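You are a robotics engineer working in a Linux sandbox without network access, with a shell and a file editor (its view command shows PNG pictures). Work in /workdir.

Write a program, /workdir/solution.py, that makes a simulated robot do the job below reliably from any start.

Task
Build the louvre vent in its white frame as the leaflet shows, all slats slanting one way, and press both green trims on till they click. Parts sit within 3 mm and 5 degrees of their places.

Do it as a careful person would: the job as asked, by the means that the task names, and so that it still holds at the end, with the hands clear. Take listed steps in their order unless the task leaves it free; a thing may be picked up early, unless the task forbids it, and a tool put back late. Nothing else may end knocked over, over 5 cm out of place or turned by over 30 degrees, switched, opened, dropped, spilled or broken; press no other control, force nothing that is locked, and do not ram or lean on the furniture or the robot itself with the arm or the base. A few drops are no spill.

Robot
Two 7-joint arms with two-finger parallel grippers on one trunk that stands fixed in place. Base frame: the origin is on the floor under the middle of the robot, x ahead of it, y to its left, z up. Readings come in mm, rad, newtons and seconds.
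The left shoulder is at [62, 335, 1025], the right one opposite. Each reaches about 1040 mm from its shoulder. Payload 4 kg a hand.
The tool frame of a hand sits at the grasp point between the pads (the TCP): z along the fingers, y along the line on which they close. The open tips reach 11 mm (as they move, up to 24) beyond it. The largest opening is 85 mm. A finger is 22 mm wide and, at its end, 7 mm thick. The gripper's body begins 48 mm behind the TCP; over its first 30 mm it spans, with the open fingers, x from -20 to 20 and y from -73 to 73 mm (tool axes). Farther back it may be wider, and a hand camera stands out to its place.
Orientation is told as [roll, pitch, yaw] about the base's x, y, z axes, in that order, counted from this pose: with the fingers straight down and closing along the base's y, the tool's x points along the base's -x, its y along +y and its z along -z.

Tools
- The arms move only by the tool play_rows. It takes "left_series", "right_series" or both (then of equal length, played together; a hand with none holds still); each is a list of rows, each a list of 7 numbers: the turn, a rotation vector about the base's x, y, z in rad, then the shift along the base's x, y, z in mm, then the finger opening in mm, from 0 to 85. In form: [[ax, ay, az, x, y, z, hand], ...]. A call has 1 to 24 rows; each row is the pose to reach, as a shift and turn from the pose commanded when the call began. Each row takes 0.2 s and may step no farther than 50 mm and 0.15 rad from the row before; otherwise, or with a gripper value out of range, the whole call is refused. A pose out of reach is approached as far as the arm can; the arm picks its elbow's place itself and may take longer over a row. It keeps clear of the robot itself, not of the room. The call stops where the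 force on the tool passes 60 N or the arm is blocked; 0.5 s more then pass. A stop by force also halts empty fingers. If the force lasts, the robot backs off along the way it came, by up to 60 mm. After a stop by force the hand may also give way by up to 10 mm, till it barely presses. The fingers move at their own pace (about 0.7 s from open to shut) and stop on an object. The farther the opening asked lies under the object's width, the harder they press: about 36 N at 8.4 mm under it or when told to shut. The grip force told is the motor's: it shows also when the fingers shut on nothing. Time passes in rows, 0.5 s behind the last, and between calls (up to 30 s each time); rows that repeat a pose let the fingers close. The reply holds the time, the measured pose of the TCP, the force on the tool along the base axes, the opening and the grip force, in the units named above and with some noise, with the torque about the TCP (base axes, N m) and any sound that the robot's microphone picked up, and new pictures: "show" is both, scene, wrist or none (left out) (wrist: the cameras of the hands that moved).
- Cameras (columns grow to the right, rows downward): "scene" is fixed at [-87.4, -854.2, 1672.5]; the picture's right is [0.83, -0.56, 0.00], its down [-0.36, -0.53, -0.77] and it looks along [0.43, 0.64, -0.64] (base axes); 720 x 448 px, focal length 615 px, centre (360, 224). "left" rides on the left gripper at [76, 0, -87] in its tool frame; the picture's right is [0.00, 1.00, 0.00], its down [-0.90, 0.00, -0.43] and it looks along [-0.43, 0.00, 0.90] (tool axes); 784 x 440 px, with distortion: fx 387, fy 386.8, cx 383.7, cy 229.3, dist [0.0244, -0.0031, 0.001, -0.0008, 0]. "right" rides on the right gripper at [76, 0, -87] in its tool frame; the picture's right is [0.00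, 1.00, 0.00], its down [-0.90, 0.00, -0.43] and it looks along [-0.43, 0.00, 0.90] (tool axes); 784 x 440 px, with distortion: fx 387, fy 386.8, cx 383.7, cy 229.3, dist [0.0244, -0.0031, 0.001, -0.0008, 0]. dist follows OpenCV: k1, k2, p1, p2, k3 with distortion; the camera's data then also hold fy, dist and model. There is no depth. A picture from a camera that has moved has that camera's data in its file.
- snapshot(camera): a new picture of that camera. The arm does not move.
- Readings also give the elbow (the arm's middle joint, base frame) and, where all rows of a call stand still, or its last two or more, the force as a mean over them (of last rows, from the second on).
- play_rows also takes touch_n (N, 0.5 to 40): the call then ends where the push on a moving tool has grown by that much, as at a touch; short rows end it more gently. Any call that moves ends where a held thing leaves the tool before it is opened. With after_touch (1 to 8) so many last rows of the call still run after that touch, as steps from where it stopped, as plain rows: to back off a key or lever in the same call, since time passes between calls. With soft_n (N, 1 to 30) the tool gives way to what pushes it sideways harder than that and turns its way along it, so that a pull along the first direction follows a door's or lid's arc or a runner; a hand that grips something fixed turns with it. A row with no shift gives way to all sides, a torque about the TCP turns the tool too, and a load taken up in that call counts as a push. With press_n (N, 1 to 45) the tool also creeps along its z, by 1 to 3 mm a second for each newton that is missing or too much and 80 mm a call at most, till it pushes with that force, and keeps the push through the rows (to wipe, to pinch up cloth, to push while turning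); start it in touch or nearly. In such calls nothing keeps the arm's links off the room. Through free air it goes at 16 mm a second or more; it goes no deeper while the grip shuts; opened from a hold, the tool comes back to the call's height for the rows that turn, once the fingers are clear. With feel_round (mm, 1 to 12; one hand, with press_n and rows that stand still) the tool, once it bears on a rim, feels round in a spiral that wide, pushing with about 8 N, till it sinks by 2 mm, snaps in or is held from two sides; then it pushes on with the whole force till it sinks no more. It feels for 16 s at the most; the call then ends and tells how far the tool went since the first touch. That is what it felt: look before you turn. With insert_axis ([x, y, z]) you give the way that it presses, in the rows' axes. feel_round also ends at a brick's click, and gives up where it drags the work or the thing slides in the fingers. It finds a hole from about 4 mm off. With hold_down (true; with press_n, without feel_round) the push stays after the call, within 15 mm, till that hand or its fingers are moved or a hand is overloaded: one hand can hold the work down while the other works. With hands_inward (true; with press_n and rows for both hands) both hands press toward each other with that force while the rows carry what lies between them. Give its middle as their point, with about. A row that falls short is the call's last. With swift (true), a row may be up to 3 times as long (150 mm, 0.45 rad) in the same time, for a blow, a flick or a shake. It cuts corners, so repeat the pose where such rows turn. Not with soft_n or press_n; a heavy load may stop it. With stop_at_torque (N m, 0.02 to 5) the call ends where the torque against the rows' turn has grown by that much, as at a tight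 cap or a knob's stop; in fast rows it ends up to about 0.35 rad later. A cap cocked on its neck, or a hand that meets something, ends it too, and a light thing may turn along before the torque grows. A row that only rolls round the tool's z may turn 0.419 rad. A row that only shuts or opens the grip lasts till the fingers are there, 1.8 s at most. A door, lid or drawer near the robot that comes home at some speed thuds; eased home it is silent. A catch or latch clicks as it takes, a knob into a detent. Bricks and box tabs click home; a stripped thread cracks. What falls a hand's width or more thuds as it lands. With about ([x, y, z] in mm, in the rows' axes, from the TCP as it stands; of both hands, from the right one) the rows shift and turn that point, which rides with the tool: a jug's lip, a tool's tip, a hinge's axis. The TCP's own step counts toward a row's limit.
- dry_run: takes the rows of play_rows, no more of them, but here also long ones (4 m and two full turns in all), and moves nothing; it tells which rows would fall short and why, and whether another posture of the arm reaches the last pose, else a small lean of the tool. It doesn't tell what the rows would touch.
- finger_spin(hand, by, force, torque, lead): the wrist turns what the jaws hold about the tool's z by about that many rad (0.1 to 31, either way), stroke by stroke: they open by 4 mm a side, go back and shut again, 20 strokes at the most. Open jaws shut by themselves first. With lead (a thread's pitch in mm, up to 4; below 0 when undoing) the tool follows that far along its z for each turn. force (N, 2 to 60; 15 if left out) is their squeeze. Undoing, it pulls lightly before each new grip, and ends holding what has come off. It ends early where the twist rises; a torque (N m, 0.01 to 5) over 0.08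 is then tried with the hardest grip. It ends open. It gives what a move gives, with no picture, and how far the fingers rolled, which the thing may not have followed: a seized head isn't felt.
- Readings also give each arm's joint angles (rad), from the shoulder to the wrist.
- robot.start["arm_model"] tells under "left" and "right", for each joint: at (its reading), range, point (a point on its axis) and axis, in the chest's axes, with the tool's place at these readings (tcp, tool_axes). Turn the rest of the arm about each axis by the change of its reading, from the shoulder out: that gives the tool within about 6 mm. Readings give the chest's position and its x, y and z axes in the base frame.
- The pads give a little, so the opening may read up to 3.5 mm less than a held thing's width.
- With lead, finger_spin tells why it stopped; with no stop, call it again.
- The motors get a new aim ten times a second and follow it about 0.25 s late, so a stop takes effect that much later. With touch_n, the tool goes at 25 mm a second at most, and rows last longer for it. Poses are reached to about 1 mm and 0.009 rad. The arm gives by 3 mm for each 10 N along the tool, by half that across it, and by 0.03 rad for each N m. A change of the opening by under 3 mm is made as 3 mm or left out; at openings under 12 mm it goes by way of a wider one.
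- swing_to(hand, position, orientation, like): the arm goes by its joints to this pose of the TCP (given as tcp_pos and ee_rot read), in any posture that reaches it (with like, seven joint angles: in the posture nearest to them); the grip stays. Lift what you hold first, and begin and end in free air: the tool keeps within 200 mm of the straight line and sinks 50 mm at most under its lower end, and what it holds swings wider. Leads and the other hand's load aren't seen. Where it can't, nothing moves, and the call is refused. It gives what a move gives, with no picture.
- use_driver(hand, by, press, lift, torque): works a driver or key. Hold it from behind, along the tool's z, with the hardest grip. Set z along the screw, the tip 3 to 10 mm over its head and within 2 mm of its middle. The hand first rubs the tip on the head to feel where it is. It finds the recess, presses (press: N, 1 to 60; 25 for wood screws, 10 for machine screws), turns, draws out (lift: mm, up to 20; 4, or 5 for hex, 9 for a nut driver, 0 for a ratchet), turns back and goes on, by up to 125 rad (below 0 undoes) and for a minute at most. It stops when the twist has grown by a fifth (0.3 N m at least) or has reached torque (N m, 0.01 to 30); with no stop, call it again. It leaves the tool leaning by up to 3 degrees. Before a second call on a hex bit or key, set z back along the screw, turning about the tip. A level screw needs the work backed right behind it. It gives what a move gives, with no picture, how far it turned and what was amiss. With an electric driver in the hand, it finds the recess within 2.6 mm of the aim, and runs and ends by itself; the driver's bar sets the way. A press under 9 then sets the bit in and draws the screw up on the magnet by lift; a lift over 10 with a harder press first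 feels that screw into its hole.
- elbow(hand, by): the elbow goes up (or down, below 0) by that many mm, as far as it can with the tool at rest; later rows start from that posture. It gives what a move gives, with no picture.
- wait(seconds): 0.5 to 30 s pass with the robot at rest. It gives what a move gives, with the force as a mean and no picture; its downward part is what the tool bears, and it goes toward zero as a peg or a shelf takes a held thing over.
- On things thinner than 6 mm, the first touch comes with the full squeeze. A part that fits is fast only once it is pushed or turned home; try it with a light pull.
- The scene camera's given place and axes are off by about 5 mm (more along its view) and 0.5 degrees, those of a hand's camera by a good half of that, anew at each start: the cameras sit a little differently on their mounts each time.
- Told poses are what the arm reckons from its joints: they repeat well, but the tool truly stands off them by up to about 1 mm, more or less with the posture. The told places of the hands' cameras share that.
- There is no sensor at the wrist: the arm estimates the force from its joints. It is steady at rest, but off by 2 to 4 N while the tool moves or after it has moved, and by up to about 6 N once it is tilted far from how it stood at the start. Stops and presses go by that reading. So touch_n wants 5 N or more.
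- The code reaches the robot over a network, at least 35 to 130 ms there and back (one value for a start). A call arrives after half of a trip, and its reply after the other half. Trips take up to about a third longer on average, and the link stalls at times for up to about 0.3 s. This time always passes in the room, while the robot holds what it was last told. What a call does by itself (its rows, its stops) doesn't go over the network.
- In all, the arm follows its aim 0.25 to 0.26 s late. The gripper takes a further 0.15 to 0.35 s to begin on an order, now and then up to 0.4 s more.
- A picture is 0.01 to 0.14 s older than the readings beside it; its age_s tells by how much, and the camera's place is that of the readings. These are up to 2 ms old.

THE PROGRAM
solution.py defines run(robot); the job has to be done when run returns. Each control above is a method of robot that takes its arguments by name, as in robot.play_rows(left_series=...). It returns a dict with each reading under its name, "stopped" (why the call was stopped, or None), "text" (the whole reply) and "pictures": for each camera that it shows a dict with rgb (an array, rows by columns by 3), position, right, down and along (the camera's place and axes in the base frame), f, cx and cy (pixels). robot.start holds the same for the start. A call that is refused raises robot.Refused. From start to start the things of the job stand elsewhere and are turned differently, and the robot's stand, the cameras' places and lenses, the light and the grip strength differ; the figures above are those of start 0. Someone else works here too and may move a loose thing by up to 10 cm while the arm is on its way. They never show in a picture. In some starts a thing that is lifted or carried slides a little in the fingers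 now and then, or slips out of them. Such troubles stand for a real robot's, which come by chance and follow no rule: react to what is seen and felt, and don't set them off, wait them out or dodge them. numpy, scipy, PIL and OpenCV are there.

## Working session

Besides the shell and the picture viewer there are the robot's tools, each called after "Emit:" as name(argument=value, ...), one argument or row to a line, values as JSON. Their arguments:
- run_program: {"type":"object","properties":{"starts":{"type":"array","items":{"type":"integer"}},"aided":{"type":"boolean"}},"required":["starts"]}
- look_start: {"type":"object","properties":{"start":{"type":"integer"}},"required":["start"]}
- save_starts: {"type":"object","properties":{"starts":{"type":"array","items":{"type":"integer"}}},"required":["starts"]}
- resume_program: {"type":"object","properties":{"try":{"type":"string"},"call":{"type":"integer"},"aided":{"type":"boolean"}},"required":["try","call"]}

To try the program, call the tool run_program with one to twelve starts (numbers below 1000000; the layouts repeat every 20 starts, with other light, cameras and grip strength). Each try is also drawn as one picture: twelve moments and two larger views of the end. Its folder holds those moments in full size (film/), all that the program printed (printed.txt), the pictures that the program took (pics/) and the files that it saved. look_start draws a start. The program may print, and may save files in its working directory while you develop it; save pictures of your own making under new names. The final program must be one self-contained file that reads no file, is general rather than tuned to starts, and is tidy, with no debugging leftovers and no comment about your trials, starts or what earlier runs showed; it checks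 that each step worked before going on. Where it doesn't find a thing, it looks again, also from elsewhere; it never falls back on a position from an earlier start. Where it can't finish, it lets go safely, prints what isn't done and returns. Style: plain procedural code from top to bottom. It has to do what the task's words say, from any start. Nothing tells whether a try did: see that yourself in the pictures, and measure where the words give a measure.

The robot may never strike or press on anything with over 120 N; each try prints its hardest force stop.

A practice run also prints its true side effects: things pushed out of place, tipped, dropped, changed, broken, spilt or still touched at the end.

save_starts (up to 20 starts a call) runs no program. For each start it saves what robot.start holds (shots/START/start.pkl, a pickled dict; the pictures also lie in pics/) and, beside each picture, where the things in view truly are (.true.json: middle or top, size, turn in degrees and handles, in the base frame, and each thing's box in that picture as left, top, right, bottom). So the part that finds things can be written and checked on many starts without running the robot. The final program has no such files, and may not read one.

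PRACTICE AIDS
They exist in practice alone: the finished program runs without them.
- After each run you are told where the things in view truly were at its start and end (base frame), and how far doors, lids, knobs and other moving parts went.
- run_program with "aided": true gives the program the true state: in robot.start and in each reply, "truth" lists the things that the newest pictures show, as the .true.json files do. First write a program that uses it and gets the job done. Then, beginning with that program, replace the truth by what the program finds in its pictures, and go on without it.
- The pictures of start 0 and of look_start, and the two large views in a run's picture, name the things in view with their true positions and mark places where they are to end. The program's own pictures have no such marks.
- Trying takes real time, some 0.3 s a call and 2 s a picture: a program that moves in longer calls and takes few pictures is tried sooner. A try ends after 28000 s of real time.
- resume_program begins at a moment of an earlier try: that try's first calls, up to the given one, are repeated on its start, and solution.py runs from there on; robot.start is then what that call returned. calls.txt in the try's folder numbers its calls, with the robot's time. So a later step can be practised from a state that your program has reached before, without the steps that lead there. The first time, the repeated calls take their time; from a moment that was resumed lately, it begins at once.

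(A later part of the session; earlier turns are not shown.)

Emit:
run_program(
  starts=[0,3,5,7,9,12,14,17],
)

```text
start 0: the program crashed; ended at 116 s after 50 calls; force stops 0; side effects: none; picture: runs/031_start0/film.png
truly, at the start (base frame, mm): insect screen middle [484.0, 321.0, 749.0], turned 13.0 degrees; slat holder middle [345.0, 2.0, 762.0], turned -86.0 degrees; slat holder middle [421.0, 49.0, 762.0], turned -94.0 degrees; louvre slat middle [399.0, -282.0, 769.0], turned 0.0 degrees; louvre slat middle [433.0, -282.0, 769.0], turned 0.0 degrees; louvre slat middle [467.0, -282.0, 769.0], turned 0.0 degrees; louvre slat middle [501.0, -282.0, 769.0], turned 0.0 degrees; louvre slat middle [535.0, -282.0, 769.0], turned 0.0 degrees; louvre slat middle [569.0, -282.0, 769.0], turned 0.0 degrees; louvre slat middle [603.0, -282.0, 769.0], turned 0.0 degrees; louvre slat middle [637.0, -282.0, 769.0], turned 0.0 degrees; cover trim middle [518.0, 222.0, 746.0], turned 0.0 degrees; cover trim middle [493.0, -177.0, 746.0], turned 0.0 degrees; louvre frame middle [558.0, 20.0, 775.0], turned -90.0 degrees; louvre leaflet middle [843.0, 24.0, 873.0], turned -80.0 degrees
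truly, at the end (base frame, mm): insect screen middle [559.0, 20.0, 752.0], turned 90.0 degrees; slat holder middle [345.0, 2.0, 762.0], turned -86.0 degrees; slat holder middle [614.0, 20.0, 781.0], turned -90.0 degrees; louvre slat middle [399.0, -282.0, 769.0], turned 0.0 degrees; louvre slat middle [433.0, -282.0, 769.0], turned 0.0 degrees; louvre slat middle [467.0, -282.0, 769.0], turned 0.0 degrees; louvre slat middle [501.0, -282.0, 769.0], turned 0.0 degrees; louvre slat middle [535.0, -282.0, 769.0], turned 0.0 degrees; louvre slat middle [569.0, -282.0, 769.0], turned 0.0 degrees; louvre slat middle [603.0, -282.0, 769.0], turned 0.0 degrees; louvre slat middle [637.0, -282.0, 769.0], turned 0.0 degrees; cover trim middle [518.0, 222.0, 746.0], turned 0.0 degrees; cover trim middle [493.0, -177.0, 746.0], turned 0.0 degrees; louvre frame middle [559.0, 20.0, 775.0], turned -90.0 degrees; louvre leaflet middle [843.0, 24.0, 873.0], turned -80.0 degrees
Traceback (most recent call last):
  File "solution.py", line 1673, in run
    to_do = build()
  File "solution.py", line 1661, in build
    if repairs > 4 or not install(to_do[0]):
                          ~~~~~~~^^^^^^^^^^
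  File "solution.py", line 1632, in install
    T = placed.pop(source) if in_place(kind, placed[source], goal) else put_in(source, goal, max(0, attempt - 1))
                                                                        ~~~~~~^^^^^^^^^^^^^^^^^^^^^^^^^^^^^^^^^^^
  File "solution.py", line 1607, in put_in
    if not plan["side"] and fit(kind, plan):
                            ~~~^^^^^^^^^^^^
  File "solution.py", line 1519, in fit
    if not measure(kind, plan):
           ~~~~~~~^^^^^^^^^^^^
  File "solution.py", line 1445, in measure
    form, own, other = SHAPES[kind], look(plan["hand"]), look(OTHER[plan["hand"]])
                                     ~~~~^^^^^^^^^^^^^^
  File "solution.py", line 609, in look
    view = view_of(play(hand, [bot["aim"][hand]], show="wrist")["pictures"][hand])
                   ~~~~~~~~~~~~~~~~~~~~~~~~~~~~~~~~~~~~~~~~~~~~~~~~~~~~~~~~^^^^^^
KeyError: 'left'

start 3: the program ran to its end; ended at 1248 s after 549 calls; force stops 0; side effects: none; picture: runs/031_start3/film.png
truly, at the start (base frame, mm): insect screen middle [665.0, 374.0, 749.0], turned -167.0 degrees; slat holder middle [490.0, 86.0, 762.0], turned -94.0 degrees; slat holder middle [412.0, 90.0, 762.0], turned 88.0 degrees; louvre slat middle [449.0, -232.0, 769.0], turned 0.0 degrees; louvre slat middle [483.0, -232.0, 769.0], turned 0.0 degrees; louvre slat middle [517.0, -232.0, 769.0], turned 0.0 degrees; louvre slat middle [551.0, -232.0, 769.0], turned 0.0 degrees; louvre slat middle [585.0, -232.0, 769.0], turned 0.0 degrees; louvre slat middle [619.0, -232.0, 769.0], turned 0.0 degrees; louvre slat middle [653.0, -232.0, 769.0], turned 0.0 degrees; louvre slat middle [687.0, -232.0, 769.0], turned 0.0 degrees; cover trim middle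 [531.0, 263.0, 746.0], turned 2.0 degrees; cover trim middle [564.0, -140.0, 746.0], turned 1.0 degrees; louvre frame middle [608.0, 70.0, 775.0], turned -90.0 degrees
truly, at the end (base frame, mm): insect screen middle [609.0, 70.0, 752.0], turned -90.0 degrees; slat holder middle [664.0, 72.0, 765.0], turned -90.0 degrees; slat holder middle [554.0, 71.0, 765.0], turned -90.0 degrees; louvre slat middle [610.0, 183.0, 782.0], turned 90.0 degrees; louvre slat middle [610.0, 151.0, 782.0], turned 90.0 degrees; louvre slat middle [610.0, 119.0, 782.0], turned 90.0 degrees; louvre slat middle [608.0, 87.0, 782.0], turned 90.0 degrees; louvre slat middle [609.0, 55.0, 782.0], turned 90.0 degrees; louvre slat middle [609.0, 23.0, 782.0], turned 90.0 degrees; louvre slat middle [610.0, -9.0, 782.0], turned 90.0 degrees; louvre slat middle [610.0, -41.0, 782.0], turned 90.0 degrees; cover trim middle [663.0, 71.0, 809.0], turned 90.0 degrees; cover trim middle [554.0, 71.0, 809.0], turned -90.0 degrees; louvre frame middle [609.0, 71.0, 775.0], turned -90.0 degrees
The vent is built.

start 5: the program ran to its end; ended at 1149 s after 517 calls; force stops 0; side effects: none; picture: runs/031_start5/film.png
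truly, at the start (base frame, mm): insect screen middle [474.0, 424.0, 749.0], turned 12.0 degrees; slat holder middle [395.0, 135.0, 762.0], turned 90.0 degrees; slat holder middle [428.0, 107.0, 762.0], turned -89.0 degrees; louvre slat middle [399.0, -182.0, 769.0], turned 0.0 degrees; louvre slat middle [433.0, -182.0, 769.0], turned 0.0 degrees; louvre slat middle [467.0, -182.0, 769.0], turned 0.0 degrees; louvre slat middle [501.0, -182.0, 769.0], turned 0.0 degrees; louvre slat middle [535.0, -182.0, 769.0], turned 0.0 degrees; louvre slat middle [569.0, -182.0, 769.0], turned 0.0 degrees; louvre slat middle [603.0, -182.0, 769.0], turned 0.0 degrees; louvre slat middle [637.0, -182.0, 769.0], turned 0.0 degrees; cover trim middle [521.0, 311.0, 746.0], turned -2.0 degrees; cover trim middle [493.0, -90.0, 746.0], turned 1.0 degrees; louvre frame middle [558.0, 120.0, 775.0], turned -90.0 degrees; louvre leaflet middle [850.0, 156.0, 873.0], turned -82.0 degrees
truly, at the end (base frame, mm): insect screen middle [559.0, 119.0, 752.0], turned 90.0 degrees; slat holder middle [504.0, 120.0, 765.0], turned -90.0 degrees; slat holder middle [615.0, 120.0, 765.0], turned -90.0 degrees; louvre slat middle [560.0, 231.0, 782.0], turned 90.0 degrees; louvre slat middle [560.0, 199.0, 782.0], turned 90.0 degrees; louvre slat middle [559.0, 167.0, 782.0], turned 90.0 degrees; louvre slat middle [560.0, 135.0, 782.0], turned 90.0 degrees; louvre slat middle [560.0, 103.0, 782.0], turned 90.0 degrees; louvre slat middle [560.0, 71.0, 782.0], turned 90.0 degrees; louvre slat middle [559.0, 39.0, 782.0], turned 90.0 degrees; louvre slat middle [560.0, 7.0, 782.0], turned -90.0 degrees; cover trim middle [613.0, 119.0, 809.0], turned 90.0 degrees; cover trim middle [504.0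, 119.0, 809.0], turned -90.0 degrees; louvre frame middle [559.0, 119.0, 775.0], turned -90.0 degrees
The vent is built.

start 7: the program ran to its end; ended at 848 s after 404 calls; force stops 0; side effects: none; picture: runs/031_start7/film.png
truly, at the start (base frame, mm): insect screen middle [610.0, 326.0, 749.0], turned -1.0 degrees; slat holder middle [428.0, 55.0, 762.0], turned -92.0 degrees; slat holder middle [482.0, -5.0, 762.0], turned -91.0 degrees; louvre slat middle [449.0, -282.0, 769.0], turned 0.0 degrees; louvre slat middle [483.0, -282.0, 769.0], turned 0.0 degrees; louvre slat middle [517.0, -282.0, 769.0], turned 0.0 degrees; louvre slat middle [551.0, -282.0, 769.0], turned 0.0 degrees; louvre slat middle [585.0, -282.0, 769.0], turned 0.0 degrees; louvre slat middle [619.0, -282.0, 769.0], turned 0.0 degrees; louvre slat middle [653.0, -282.0, 769.0], turned 0.0 degrees; louvre slat middle [687.0, -282.0, 769.0], turned 0.0 degrees; cover trim middle [552.0, 240.0, 746.0], turned 1.0 degrees; cover trim middle [521.0, -187.0, 746.0], turned 1.0 degrees; louvre frame middle [608.0, 20.0, 775.0], turned -90.0 degrees
truly, at the end (base frame, mm): insect screen middle [609.0, 19.0, 752.0], turned 90.0 degrees; slat holder middle [554.0, 20.0, 765.0], turned -90.0 degrees; slat holder middle [664.0, 21.0, 765.0], turned -90.0 degrees; louvre slat middle [609.0, 132.0, 782.0], turned 90.0 degrees; louvre slat middle [609.0, 100.0, 782.0], turned 90.0 degrees; louvre slat middle [609.0, 68.0, 782.0], turned 90.0 degrees; louvre slat middle [609.0, 36.0, 782.0], turned 90.0 degrees; louvre slat middle [609.0, 4.0, 782.0], turned -90.0 degrees; louvre slat middle [610.0, -28.0, 782.0], turned 90.0 degrees; louvre slat middle [610.0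, -60.0, 782.0], turned 90.0 degrees; louvre slat middle [610.0, -92.0, 782.0], turned 90.0 degrees; cover trim middle [663.0, 20.0, 809.0], turned 90.0 degrees; cover trim middle [554.0, 20.0, 809.0], turned -90.0 degrees
The vent is built.

start 9: the program ran to its end; ended at 1437 s after 576 calls; force stops 0; side effects: none; picture: runs/031_start9/film.png
truly, at the start (base frame, mm): insect screen middle [551.0, 267.0, 749.0], turned -10.0 degrees; slat holder middle [330.0, -40.0, 762.0], turned 94.0 degrees; slat holder middle [385.0, -41.0, 762.0], turned -87.0 degrees; louvre slat middle [349.0, -332.0, 769.0], turned 0.0 degrees; louvre slat middle [383.0, -332.0, 769.0], turned 0.0 degrees; louvre slat middle [417.0, -332.0, 769.0], turned 0.0 degrees; louvre slat middle [451.0, -332.0, 769.0], turned 0.0 degrees; louvre slat middle [485.0, -332.0, 769.0], turned 0.0 degrees; louvre slat middle [519.0, -332.0, 769.0], turned 0.0 degrees; louvre slat middle [553.0, -332.0, 769.0], turned 0.0 degrees; louvre slat middle [587.0, -332.0, 769.0], turned 0.0 degrees; cover trim middle [468.0, 172.0, 746.0], turned 0.0 degrees; cover trim middle [432.0, -241.0, 746.0], turned -1.0 degrees; louvre frame middle [508.0, -30.0, 775.0], turned -90.0 degrees; louvre leaflet middle [745.0, -63.0, 873.0], turned -90.0 degrees
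truly, at the end (base frame, mm): insect screen middle [509.0, -31.0, 752.0], turned -90.0 degrees; slat holder middle [454.0, -29.0, 765.0], turned -90.0 degrees; slat holder middle [564.0, -29.0, 765.0], turned -90.0 degrees; louvre slat middle [509.0, 82.0, 782.0], turned 90.0 degrees; louvre slat middle [509.0, 50.0, 782.0], turned 90.0 degrees; louvre slat middle [509.0, 18.0, 782.0], turned 90.0 degrees; louvre slat middle [509.0, -14.0, 782.0], turned 90.0 degrees; louvre slat middle [509.0, -46.0, 782.0], turned 90.0 degrees; louvre slat middle [509.0, -78.0, 782.0], turned 90.0 degrees; louvre slat middle [509.0, -110.0, 782.0], turned 90.0 degrees; louvre slat middle [368.0, -6.0, 761.0], turned -180.0 degrees; cover trim middle [468.0, 172.0, 746.0], turned 0.0 degrees; cover trim middle [432.0, -241.0, 746.0], turned -1.0 degrees; louvre leaflet middle [745.0, -63.0, 873.0], turned -90.0 degrees; louvre frame middle [509.0, -30.0, 775.0], turned -90.0 degrees
Not done: slat 8, trim far, trim near

start 12: the program ran to its end; ended at 1080 s after 492 calls; force stops 0; side effects: none; picture: runs/031_start12/film.png
truly, at the start (base frame, mm): insect screen middle [606.0, 236.0, 749.0], turned 2.0 degrees; slat holder middle [418.0, -83.0, 762.0], turned -94.0 degrees; slat holder middle [494.0, -89.0, 762.0], turned -92.0 degrees; louvre slat middle [449.0, -382.0, 769.0], turned 0.0 degrees; louvre slat middle [483.0, -382.0, 769.0], turned 0.0 degrees; louvre slat middle [517.0, -382.0, 769.0], turned 0.0 degrees; louvre slat middle [551.0, -382.0, 769.0], turned 0.0 degrees; louvre slat middle [585.0, -382.0, 769.0], turned 0.0 degrees; louvre slat middle [619.0, -382.0, 769.0], turned 0.0 degrees; louvre slat middle [653.0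, -382.0, 769.0], turned 0.0 degrees; louvre slat middle [687.0, -382.0, 769.0], turned 0.0 degrees; cover trim middle [573.0, 124.0, 746.0], turned -2.0 degrees; cover trim middle [577.0, -284.0, 746.0], turned -1.0 degrees; louvre frame middle [608.0, -80.0, 775.0], turned -90.0 degrees
truly, at the end (base frame, mm): insect screen middle [608.0, -80.0, 752.0], turned 90.0 degrees; slat holder middle [555.0, -79.0, 765.0], turned -90.0 degrees; slat holder middle [664.0, -79.0, 765.0], turned -90.0 degrees; louvre slat middle [609.0, 32.0, 782.0], turned 90.0 degrees; louvre slat middle [609.0, 0.0, 782.0], turned 90.0 degrees; louvre slat middle [609.0, -32.0, 782.0], turned 90.0 degrees; louvre slat middle [609.0, -64.0, 782.0], turned 90.0 degrees; louvre slat middle [609.0, -96.0, 782.0], turned 90.0 degrees; louvre slat middle [608.0, -128.0, 782.0], turned 90.0 degrees; louvre slat middle [609.0, -160.0, 782.0], turned 90.0 degrees; louvre slat middle [609.0, -192.0, 782.0], turned 90.0 degrees; cover trim middle [554.0, -80.0, 809.0], turned -90.0 degrees; cover trim middle [663.0, -80.0, 809.0], turned -90.0 degrees; louvre frame middle [609.0, -80.0, 775.0], turned -90.0 degrees
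The vent is built.

start 14: the program ran to its end; ended at 1216 s after 515 calls; force stops 0; side effects: none; picture: runs/031_start14/film.png
truly, at the start (base frame, mm): insect screen middle [488.0, 414.0, 749.0], turned 3.0 degrees; slat holder middle [316.0, 131.0, 762.0], turned -92.0 degrees; slat holder middle [403.0, 153.0, 762.0], turned -91.0 degrees; louvre slat middle [349.0, -182.0, 769.0], turned 0.0 degrees; louvre slat middle [383.0, -182.0, 769.0], turned 0.0 degrees; louvre slat middle [417.0, -182.0, 769.0], turned 0.0 degrees; louvre slat middle [451.0, -182.0, 769.0], turned 0.0 degrees; louvre slat middle [485.0, -182.0, 769.0], turned 0.0 degrees; louvre slat middle [519.0, -182.0, 769.0], turned 0.0 degrees; louvre slat middle [553.0, -182.0, 769.0], turned 0.0 degrees; louvre slat middle [587.0, -182.0, 769.0], turned 0.0 degrees; cover trim middle [468.0, 332.0, 746.0], turned -1.0 degrees; cover trim middle [517.0, -72.0, 746.0], turned -1.0 degrees; louvre frame middle [508.0, 120.0, 775.0], turned -90.0 degrees; louvre leaflet middle [788.0, 205.0, 873.0], turned -93.0 degrees
truly, at the end (base frame, mm): insect screen middle [508.0, 120.0, 752.0], turned 90.0 degrees; slat holder middle [453.0, 121.0, 765.0], turned -90.0 degrees; slat holder middle [564.0, 121.0, 765.0], turned -90.0 degrees; louvre slat middle [508.0, 232.0, 782.0], turned 90.0 degrees; louvre slat middle [508.0, 200.0, 782.0], turned 90.0 degrees; louvre slat middle [509.0, 168.0, 782.0], turned 90.0 degrees; louvre slat middle [508.0, 136.0, 782.0], turned 90.0 degrees; louvre slat middle [508.0, 104.0, 782.0], turned 90.0 degrees; louvre slat middle [509.0, 72.0, 782.0], turned 90.0 degrees; louvre slat middle [509.0, 40.0, 782.0], turned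 90.0 degrees; louvre slat middle [508.0, 8.0, 782.0], turned 90.0 degrees; cover trim middle [454.0, 120.0, 809.0], turned 90.0 degrees; cover trim middle [563.0, 120.0, 809.0], turned 90.0 degrees; louvre leaflet middle [788.0, 205.0, 873.0], turned -93.0 degrees; louvre frame middle [508.0, 120.0, 775.0], turned -90.0 degrees
The vent is built.

start 17: the program ran to its end; ended at 1402 s after 593 calls; force stops 0; side effects: none; picture: runs/031_start17/film.png
truly, at the start (base frame, mm): insect screen middle [473.0, 371.0, 749.0], turned -2.0 degrees; slat holder middle [260.0, 80.0, 762.0], turned -78.0 degrees; slat holder middle [348.0, 53.0, 762.0], turned -91.0 degrees; louvre slat middle [299.0, -232.0, 769.0], turned 0.0 degrees; louvre slat middle [333.0, -232.0, 769.0], turned 0.0 degrees; louvre slat middle [367.0, -232.0, 769.0], turned 0.0 degrees; louvre slat middle [401.0, -232.0, 769.0], turned 0.0 degrees; louvre slat middle [435.0, -232.0, 769.0], turned 0.0 degrees; louvre slat middle [469.0, -232.0, 769.0], turned 0.0 degrees; louvre slat middle [503.0, -232.0, 769.0], turned 0.0 degrees; louvre slat middle [537.0, -232.0, 769.0], turned 0.0 degrees; cover trim middle [380.0, 279.0, 746.0], turned 3.0 degrees; cover trim middle [481.0, -132.0, 746.0], turned -177.0 degrees; louvre frame middle [458.0, 70.0, 775.0], turned -90.0 degrees; louvre leaflet middle [777.0, 117.0, 873.0], turned -88.0 degrees
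truly, at the end (base frame, mm): insect screen middle [458.0, 69.0, 752.0], turned 90.0 degrees; slat holder middle [403.0, 70.0, 765.0], turned -90.0 degrees; slat holder middle [514.0, 70.0, 765.0], turned -90.0 degrees; louvre slat middle [459.0, 181.0, 782.0], turned 90.0 degrees; louvre slat middle [459.0, 149.0, 782.0], turned 90.0 degrees; louvre slat middle [459.0, 117.0, 782.0], turned 90.0 degrees; louvre slat middle [459.0, 85.0, 782.0], turned 90.0 degrees; louvre slat middle [458.0, 53.0, 782.0], turned 90.0 degrees; louvre slat middle [459.0, -43.0, 782.0], turned 90.0 degrees; louvre slat middle [458.0, 21.0, 782.0], turned 90.0 degrees; louvre slat middle [459.0, -11.0, 782.0], turned 90.0 degrees; cover trim middle [404.0, 69.0, 809.0], turned 90.0 degrees; cover trim middle [513.0, 69.0, 809.0], turned -90.0 degrees; louvre leaflet middle [777.0, 117.0, 873.0], turned -88.0 degrees; louvre frame middle [458.0, 69.0, 775.0], turned -90.0 degrees
The vent is built.
```

```bash
cd /workdir && dev/ev 031 60 | grep -v "UNTWIST\|CLOSE" | sed 's/ up \[/ [/' | cut -c1-100 | uniq -s 10
```

```text
== 031_start0                    ~~~~~~~~~~~~~~~~~~~~~~~~~~~~~~~~~~~~~~~~~~~~~~~~~~~~~~~~^^^^^^ KeyE
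== 031_start12 The vent is built. 
[73 165] LOST holder [-62.24 -0.69 91.36 -0.01 0.11 -0.36]
[83 180] FOUND holder 0.89 [-147.29 -9.66 5.64 -0.41 89.48 0.4 ] [-1. -0. 0.01]
[83 180] plan holder loose 0 6.58 right side -90 [33.33 0. 0. 12. 12. 9.5 90.5 ]
[98 239] in giver 0.85 [-0.18 0.88 0.42 0.05 -0.09 -0.18]
[204 458] LOST slat [ -57.13 -303.04 92.59 -0.24 -0.12 51.3 ]
[215 477] FOUND slat 0.78 [ -33.18 -331.2 24.06 -9.83 -88.64 15.99] [ 0.96 -0.28 0.02]
[215 477] plan slat loose 0 14.69 right side 90 [-48.5 20. 0. 12. 9.36 7.86 93.74]
[224 518] lay down [-144. 0. 1.5 0. -90. 0. ]
[238 544] FOUND slat 0.86 [-185.92 0.72 1.13 -0.06 90.6 -0.46] [-1. -0.01 -0.01]
[238 544] plan slat loose 0 12.74 right side -90 [-32.33 0. 0. 12. 3. 3. 89.73]
[238 544] plan slat loose 0 13.22 right side -90 [-32.33 0. 0. 12. 3. 3. 89.73]
[251 588] lay down [-144. 0. 1.5 -127.28 0. 127.28]
[264 610] FOUND slat 0.75 [-114.98 33.77 0.67 41.66 -81.27 43.9 ] [ 1. -0.01 0.03]
[264 610] plan slat loose 0 8.46 left side 90 [ 40.42 0. 0. 12. 3. 3. 145. ]
[264 610] plan slat loose 0 8.94 left side 90 [ 40.42 0. 0. 12. 3. 3. 145. ]
[282 669] in giver 0.95 [-0.32 1.62 0.18 0.05 0.17 -0.24]
[451 980] LOST trim [-45.36 133.97 91.94 0.1 0.05 56.52]
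[462 999] FOUND trim 0.98 [-47.15 178.32 44.33 -9.32 -17.04 59.88] [ 0.16 -0.27 0.95]
== 031_start14 The vent is built. 
[22 77] LOST screen [-12.98 189.06 92.5 0.2 -0.24 -55.47]
[32 94] not found screen 0.18 [-38.06 267.7 24.63 -0. -7.32 82.47] [ 0.09 -0.08 0.99]
[40 132] FOUND screen 0.95 [-38.77 265.23 7.38 -5.45 4.9 81.64] [-0.12 -0.01 0.99]
[48 169] FOUND screen 0.98 [-38.84 265.18 7.36 -5.57 4.98 81.64] [-0.12 -0.02 0.99]
[84 260] LOST holder [-24.7 15.25 91.23 0.04 -0.23 -0.87]
[94 275] FOUND holder 0.90 [-83.37 17.95 6.07 -0.65 -89.78 -0.54] [ 1. -0. 0.]
[103 321] FOUND holder 0.90 [-83.4 18.1 6.55 -0.67 -91.34 -0.64] [ 1. -0. -0.02]
[103 321] plan holder loose 0 13.31 right side 90 [-83.33 0. -8. 5. 4.42 4.42 269.17]
[120 391] in giver 0.88 [-0.09 -0.68 0.15 -0.07 0.19 0.17]
[183 520] LOST slat [-158.52 -302.49 92.01 -0.11 0.08 51.58]
[194 540] FOUND slat 0.78 [-223.35 -301.9 3.92 -52.02 77.89 47.43] [-1. -0.06 -0. ]
[194 540] plan slat loose 0 14.30 left side -90 [ 8.08 0. 0. 12. 4.24 4.24 154.22]
[207 591] lay down [-144. 40. 1.5 -127.28 0. 127.28]
[221 618] FOUND slat 0.85 [-192.18 43.55 0.68 0.84 85.94 0.34] [-1. 0.01 0.07]
[221 618] plan slat loose 0 7.48 left side -90 [ 32.33 0. 0. 12. 3. 3. 269.68]
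[221 618] plan slat loose 0 8.09 left side -90 [ 40.42 0. 0. 12. 3. 3. 269.68]
[241 684] in giver 0.87 [-0.87 0.16 0.27 0.21 -0.39 0.12]
[362 918] LOST slat [ 11.23 -301.83 92.24 -0.28 0.23 25.8 ]
[373 936] FOUND slat 0.85 [ 10.69 -301.85 24.41 -0.14 0.06 9.62] [-0. -0. 1.]
== 031_start17 The vent is built. 
[22 77] LOST screen [ 0.84 20.04 92.15 -0.28 -0.26 173.74]
[32 93] FOUND screen 0.93 [-24.22 61.69 46.44 2.05 -12.82 -17.44] [0.21 0.07 0.97]
[123 293] LOST slat [ -84.89 -111.03 90.95 12.05 -11.93 88.86]
[134 313] FOUND slat 0.68 [ -77.56 -155.17 5.17 48.41 -68.22 65.32] [ 0.98 -0.07 0.21]
[134 313] plan slat loose 0 10.90 left side 90 [ 16.17 0. 0. 12. 2.17 2.17 165.14]
[152 373] in giver 0.94 [ 0.41 0.88 -0.24 -0.45 -0.57 -0.55]
[273 603] LOST slat [ 10.7 -302.69 92.63 -0.09 0.09 86.93]
[284 623] not found slat 0.00 [ -92.45 -454.9 0.62 -70.21 70.51 68.88] [-1. 0.01 -0.02]
[292 647] FOUND slat 0.59 [ -21.39 -329.51 14.28 -54.39 57.15 65.99] [-0.96 -0.08 0.28]
[304 698] FOUND slat 0.85 [ -23.38 -324.95 0.27 -62.12 65. 60.3 ] [-0.99 -0.11 0.09]
[304 698] plan slat loose 0 None
[347 799] DRAG right [138.31 -21.71 0. ] 44.97
[365 860] FOUND slat 0.82 [ 106.61 -337.61 -4.26 -52.83 59.79 75.03] [-0.96 0.04 0.29]
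[365 860] plan slat loose 0 13.27 right side -90 [-32.33 0. 0. 12. 3. 3. 176.04]
[377 906] lay down [-144. 0. 1.5 -127.28 0. 127.28]
[393 940] FOUND slat 0.82 [-186.96 0.64 0.92 -0.88 89.51 0.26] [-1. -0.01 0.01]
[393 940] plan slat loose 0 13.33 right side -90 [-32.33 0. 0. 12. 3. 3. -89.22]
[393 940] plan slat loose 0 13.34 right side -90 [-32.33 0. 0. 12. 3. 3. -89.22]
[407 991] lay down [-186. 0. 1.5 -0. 90. 0. ]
[422 1020] FOUND slat 0.75 [-187.86 2.54 -2.59 -0.33 84.06 -0.16] [-0.99 -0.01 0.1 ]
[422 1020] plan slat loose 0 13.34 right side -90 [-32.33 0. 0. 12. 3. 3. -89.84]
[422 1020] plan slat loose 0 13.52 right side -90 [-32.33 0. 0. 12. 3. 3. -89.84]
[436 1071] lay down [-186. 0. 1.5 -0. 90. 0. ]
[451 1100] FOUND slat 0.84 [-143.15 1.6 1.51 -0.36 -90.39 0.4 ] [ 1. -0.01 -0.01]
[451 1100] plan slat loose 0 7.98 left side 90 [32.33 0. 0. 12. 3. 3. 90.08]
[451 1100] plan slat loose 0 8.50 left side 90 [-40.42 0. 0. 12. 3. 3. 90.08]
[471 1164] in giver 0.91 [-0.67 0.96 -0.57 0.45 0.24 -0.02]
[551 1300] LOST trim [ -68.97 126.73 92.46 -0.08 0.15 -123.95]
[562 1319] FOUND trim 0.97 [-77.24 136.41 41.89 -10.64 -12.87 67.22] [ 0.08 -0.26 0.96]
== 031_start3 The vent is built. 
[25 77] FOUND screen 0.96 [138.98 309.27 0.65 -0.25 -0.92 -76.09] [0.01 0.01 1. ]
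[33 108] FOUND screen 0.96 [138.71 309.35 0.63 -0.36 -0.85 -76.06] [0.01 0. 1. ]
[44 145] LOST screen [138.95 308.6 84.96 0.01 0.02 -76.21]
[54 164] FOUND screen 0.94 [139.25 310.7 0.59 -0.42 -0.84 -76.22] [0.01 0. 1. ]
[172 408] MISS slat
[195 451] LOST slat [ -90.54 -302.74 92.77 -0.08 0.09 51.46]
[206 470] FOUND slat 0.78 [-104.3 -337.23 25.56 -26.13 60.87 13.05] [-0.88 -0.25 0.41]
[206 470] plan slat loose 0 13.05 right side -90 [ 24.25 0. 0. 12. 5.65 4.15 117.16]
[217 514] lay down [-144. 0. 1.5 -127.28 0. 127.28]
[234 551] FOUND slat 0.57 [-186.84 -0.42 2.53 0.04 91.81 0.79] [-1. 0.01 -0.03]
[234 551] plan slat loose 0 7.89 left side -90 [ 32.33 0. 0. 12. 3. 3. -89.58]
[234 551] plan slat loose 0 7.98 left side -90 [ 40.42 0. 0. 12. 3. 3. -89.58]
[253 608] in giver 0.82 [-1.05 0.58 0.35 0.26 -0.27 0.1 ]
[286 675] LOST slat [ -52.97 -302.1 92.79 -0.23 -0.41 -0.07]
[297 692] FOUND slat 0.71 [-118.49 -307.21 25.08 4.53 86.78 -6.13] [-1. -0.01 0.05]
[297 692] plan slat loose 0 11.91 left side -90 [ 24.25 -20. 0. 12. 14.28 8. 262.56]
[313 750] in giver 0.72 [-2.02 0.72 0.39 -0.3 2.66 0.76]
[483 1057] LOST trim [-51.04 -75.36 92.5 -0.06 -0.17 -31.7 ]
[494 1076] FOUND trim 0.82 [ -75.53 -117.02 59.73 59.02 94.33 -18.8 ] [-0.89 0.29 -0.35]
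[494 1076] plan trim loose 0 8.75 left side -90 [-33.33 0. -12. 12. 31.18 9.5 218.76]
[509 1138] in giver 0.56 [ -1.17 -2.6 8.45 0.02 -169.31 -1.13]
[510 1155] OTHER WAY UP 90
[516 1172] in giver 0.95 [ 1.14 2.64 -4.25 0.22 -24.14 0.16]
== 031_start5 The vent is built. 
[167 349] LOST slat [ -56.4 -303.17 91.82 -0.12 -0.15 32.61]
[178 367] FOUND slat 0.81 [ -58.85 -300.92 25.29 0.08 -0.68 20.61] [ 0.01 -0. 1. ]
[278 565] LOST slat [ 80.05 -301.81 92.57 -0.16 0.08 25.62]
[289 582] FOUND slat 0.80 [ 145.48 -289.49 0.65 2.81 -90.8 2.8 ] [ 1. -0. -0.01]
[289 582] plan slat loose 0 None
[289 582] DRAG right [ 22.39 -11.13 0. ] -38.65
[304 646] FOUND slat 0.89 [ 123.42 -301.67 0.16 -3.14 89.24 2.89] [-1. -0. 0.01]
[304 646] plan slat loose 0 13.27 right side -90 [-32.33 0. 0. 12. 3. 3. 93.85]
[304 646] plan slat loose 0 13.50 right side -90 [-40.42 0. 0. 12. 3. 3. 93.85]
[315 679] lay down [-144. -0. 1.5 -127.28 0. 127.28]
[333 726] FOUND slat 0.81 [-186.06 0.08 0.29 0.08 85.69 0.64] [-1. 0.01 0.08]
[333 726] plan slat loose 0 7.65 left side -90 [ 32.33 0. 0. 12. 3. 3. -89.64]
[333 726] plan slat loose 0 9.07 left side -90 [-16.17 0. 0. 12. 3. 3. -89.64]
[351 781] in giver 0.88 [-1.23 0.92 -0.48 0.05 -0.55 0.1 ]
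[429 911] LOST trim [ -66.35 -210.51 85.09 0.29 -0.34 -89.14]
[440 930] FOUND trim 0.92 [ -67.07 -208.51 -0.39 0.43 0.2 -89.23] [-0.01 0. 1. ]
[451 972] LOST trim [ -67.85 -209.22 69.81 -0.11 -0.08 -89.36]
[462 991] FOUND trim 0.93 [ -67.11 -185.7 10.15 69.11 70.15 -68.15] [-1. 0. -0.01]
[462 991] plan trim loose 0 6.97 left side -90 [-33.33 0. 0. 12. 21. 9.5 180.99]
[462 991] plan trim loose 0 7.15 left side -90 [-33.33 0. 0. 12. 21. 9.5 180.99]
[477 1046] in giver 0.90 [ 0.22 0.38 11.9 -0.35 -179.78 0.22]
[478 1055] OTHER WAY UP 90
[484 1073] in giver 0.94 [-4.31 -2.58 0.03 -0.17 -0.05 3.45]
== 031_start7 The vent is built. 
[100 225] LOST slat [-118.17 -195.75 90.98 6.42 -6.72 89.78]
[111 246] FOUND slat 0.83 [-131.05 -229.34 -0.44 0.01 0.77 -89.65] [-0.01 -0.01 1. ]
[211 462] LOST slat [ -23.35 -301.82 92.89 0.1 -0.35 89.92]
[222 483] FOUND slat 0.80 [ -37.13 -267.11 29.99 78.08 51.29 -52.06] [-0.92 0.4 0.01]
[222 483] plan slat loose 0 10.73 left side -90 [ 32.33 10. -8. 12. 7.42 5.92 179.37]
[239 542] in giver 0.87 [-0.61 0.32 -0.42 -0.07 0.81 0.19]
== 031_start9 Not done: slat 8, trim far, trim near 
[46 115] LOST holder [-123.01 -12.57 62.03 -0.01 -0.07 2.57]
[57 134] FOUND holder 0.76 [-120.02 -10.99 0.17 0.14 -3.91 2.85] [0.07 0. 1. ]
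[96 241] LOST holder [-129.27 -9.25 92.4 0.1 0.17 -176.16]
[108 265] FOUND holder 0.80 [-131.44 -6.74 5.61 -125.91 0.01 -128.56] [ 1. -0. 0.02]
[108 265] plan holder loose 0 10.39 right side 90 [ 33.33 -10. 0. 5. 10.25 6.5 90.08]
[124 329] in giver 0.72 [-1.89 -0.79 -1.26 1.49 2.09 0.11]
[183 462] LOST slat [-44.63 -61.45 91.42 16.59 -16.24 89. ]
[194 483] FOUND slat 0.66 [-53.4 -93.68 47.9 67.92 69.53 -68.52] [-1. 0. 0.01]
[194 483] plan slat loose 0 7.10 left side -90 [-32.33 0. 0. 12. 37.27 8. 181.39]
[209 535] in giver 0.92 [-0.95 -0.33 -0.15 -0.03 0.19 0.13]
[262 633] LOST slat [ -57.8 -301.81 77.94 -0.11 -0.17 -0.02]
[273 652] FOUND slat 0.84 [ -57.41 -303.06 8.73 -0.27 0.1 0.26] [-0. -0. 1.]
[351 822] LOST slat [ 44.29 -302.39 92.9 0.15 -0.03 87.86]
[362 842] FOUND slat 0.82 [ 61.53 -301.87 38.25 -22.63 -28.9 85.12] [ 0.08 -0.54 0.84]
[415 956] lay down [-140. 0. 0. 0. 0. 180.]
[430 990] not found slat 0.00 [-140.88 16.55 0.68 -0.26 0.15 0.21] [-0. -0. 1.]
[439 1015] not found slat 0.00 [-140.76 23.79 1.1 0.07 0.15 0.03] [-0. 0. 1.]
[447 1036] not found slat 0.38 [-261.9 -75.45 -0.42 -0.44 10.57 0.18] [-0.18 -0.01 0.98]
[455 1067] not found slat 0.00 [-387.59 -142.81 3.24 0.13 92.2 -0.08] [-1. 0. -0.04]
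[463 1088] FOUND slat 0.80 [-140.9 23.34 0.3 -0.12 0.27 -0.01] [-0. -0. 1.]
[471 1118] not found slat 0.00 [-140.77 23.49 0.99 -0.06 0.16 -0. ] [-0. -0. 1.]
[479 1141] not found slat 0.00 [-373.5 -69.55 1.4 1.91 90.3 -2.69] [-1. -0.01 -0.01]
[488 1168] not found slat 0.00 [-140.85 23.78 1.17 -0.36 0.42 0.52] [-0.01 -0.01 1. ]
[496 1189] not found slat 0.00 [-302.95 -67.29 1.09 0.59 93.47 0.65] [-1. 0.01 -0.06]
[505 1213] not found slat 0.16 [ 11.38 151.05 32.5 41.93 13.74 -67.01] [-0.53 0.4 0.75]
[514 1236] not found slat 0.00 [ -59.97 -273.34 24.87 3.42 -8.37 89.19] [ 0.13 -0.05 0.99]
[522 1260] not found slat 0.46 [ 1.08 -6.35 1.57 0.33 -2.36 -0.01] [0.04 0.01 1. ]
[530 1288] FOUND slat 0.56 [146.38 62.85 0.68 0.36 -35.77 0.3 ] [0.58 0. 0.81]
[540 1324] not found slat 0.24 [138.29 -31.38 24.46 0.09 -1.8 0.15] [0.03 0. 1. ]
[548 1349] not found slat 0.00 [-320.27 264.2 0.77 68.19 70.41 -70.27] [-1. -0.03 0. ]
[557 1375] not found slat 0.00 [-305.76 -256.97 0.36 -0.66 89.76 -0.26] [-1. -0.01 0. ]
[566 1400] not found slat 0.00 [ 53.42 465.34 0.22 1.3 90.71 1.1 ] [-1. 0.03 -0.01]
[575 1424] not found slat 0.00 [ 54.74 -465.4 0.32 -1.54 90.57 -0.96] [-1. -0.03 -0.01]
```

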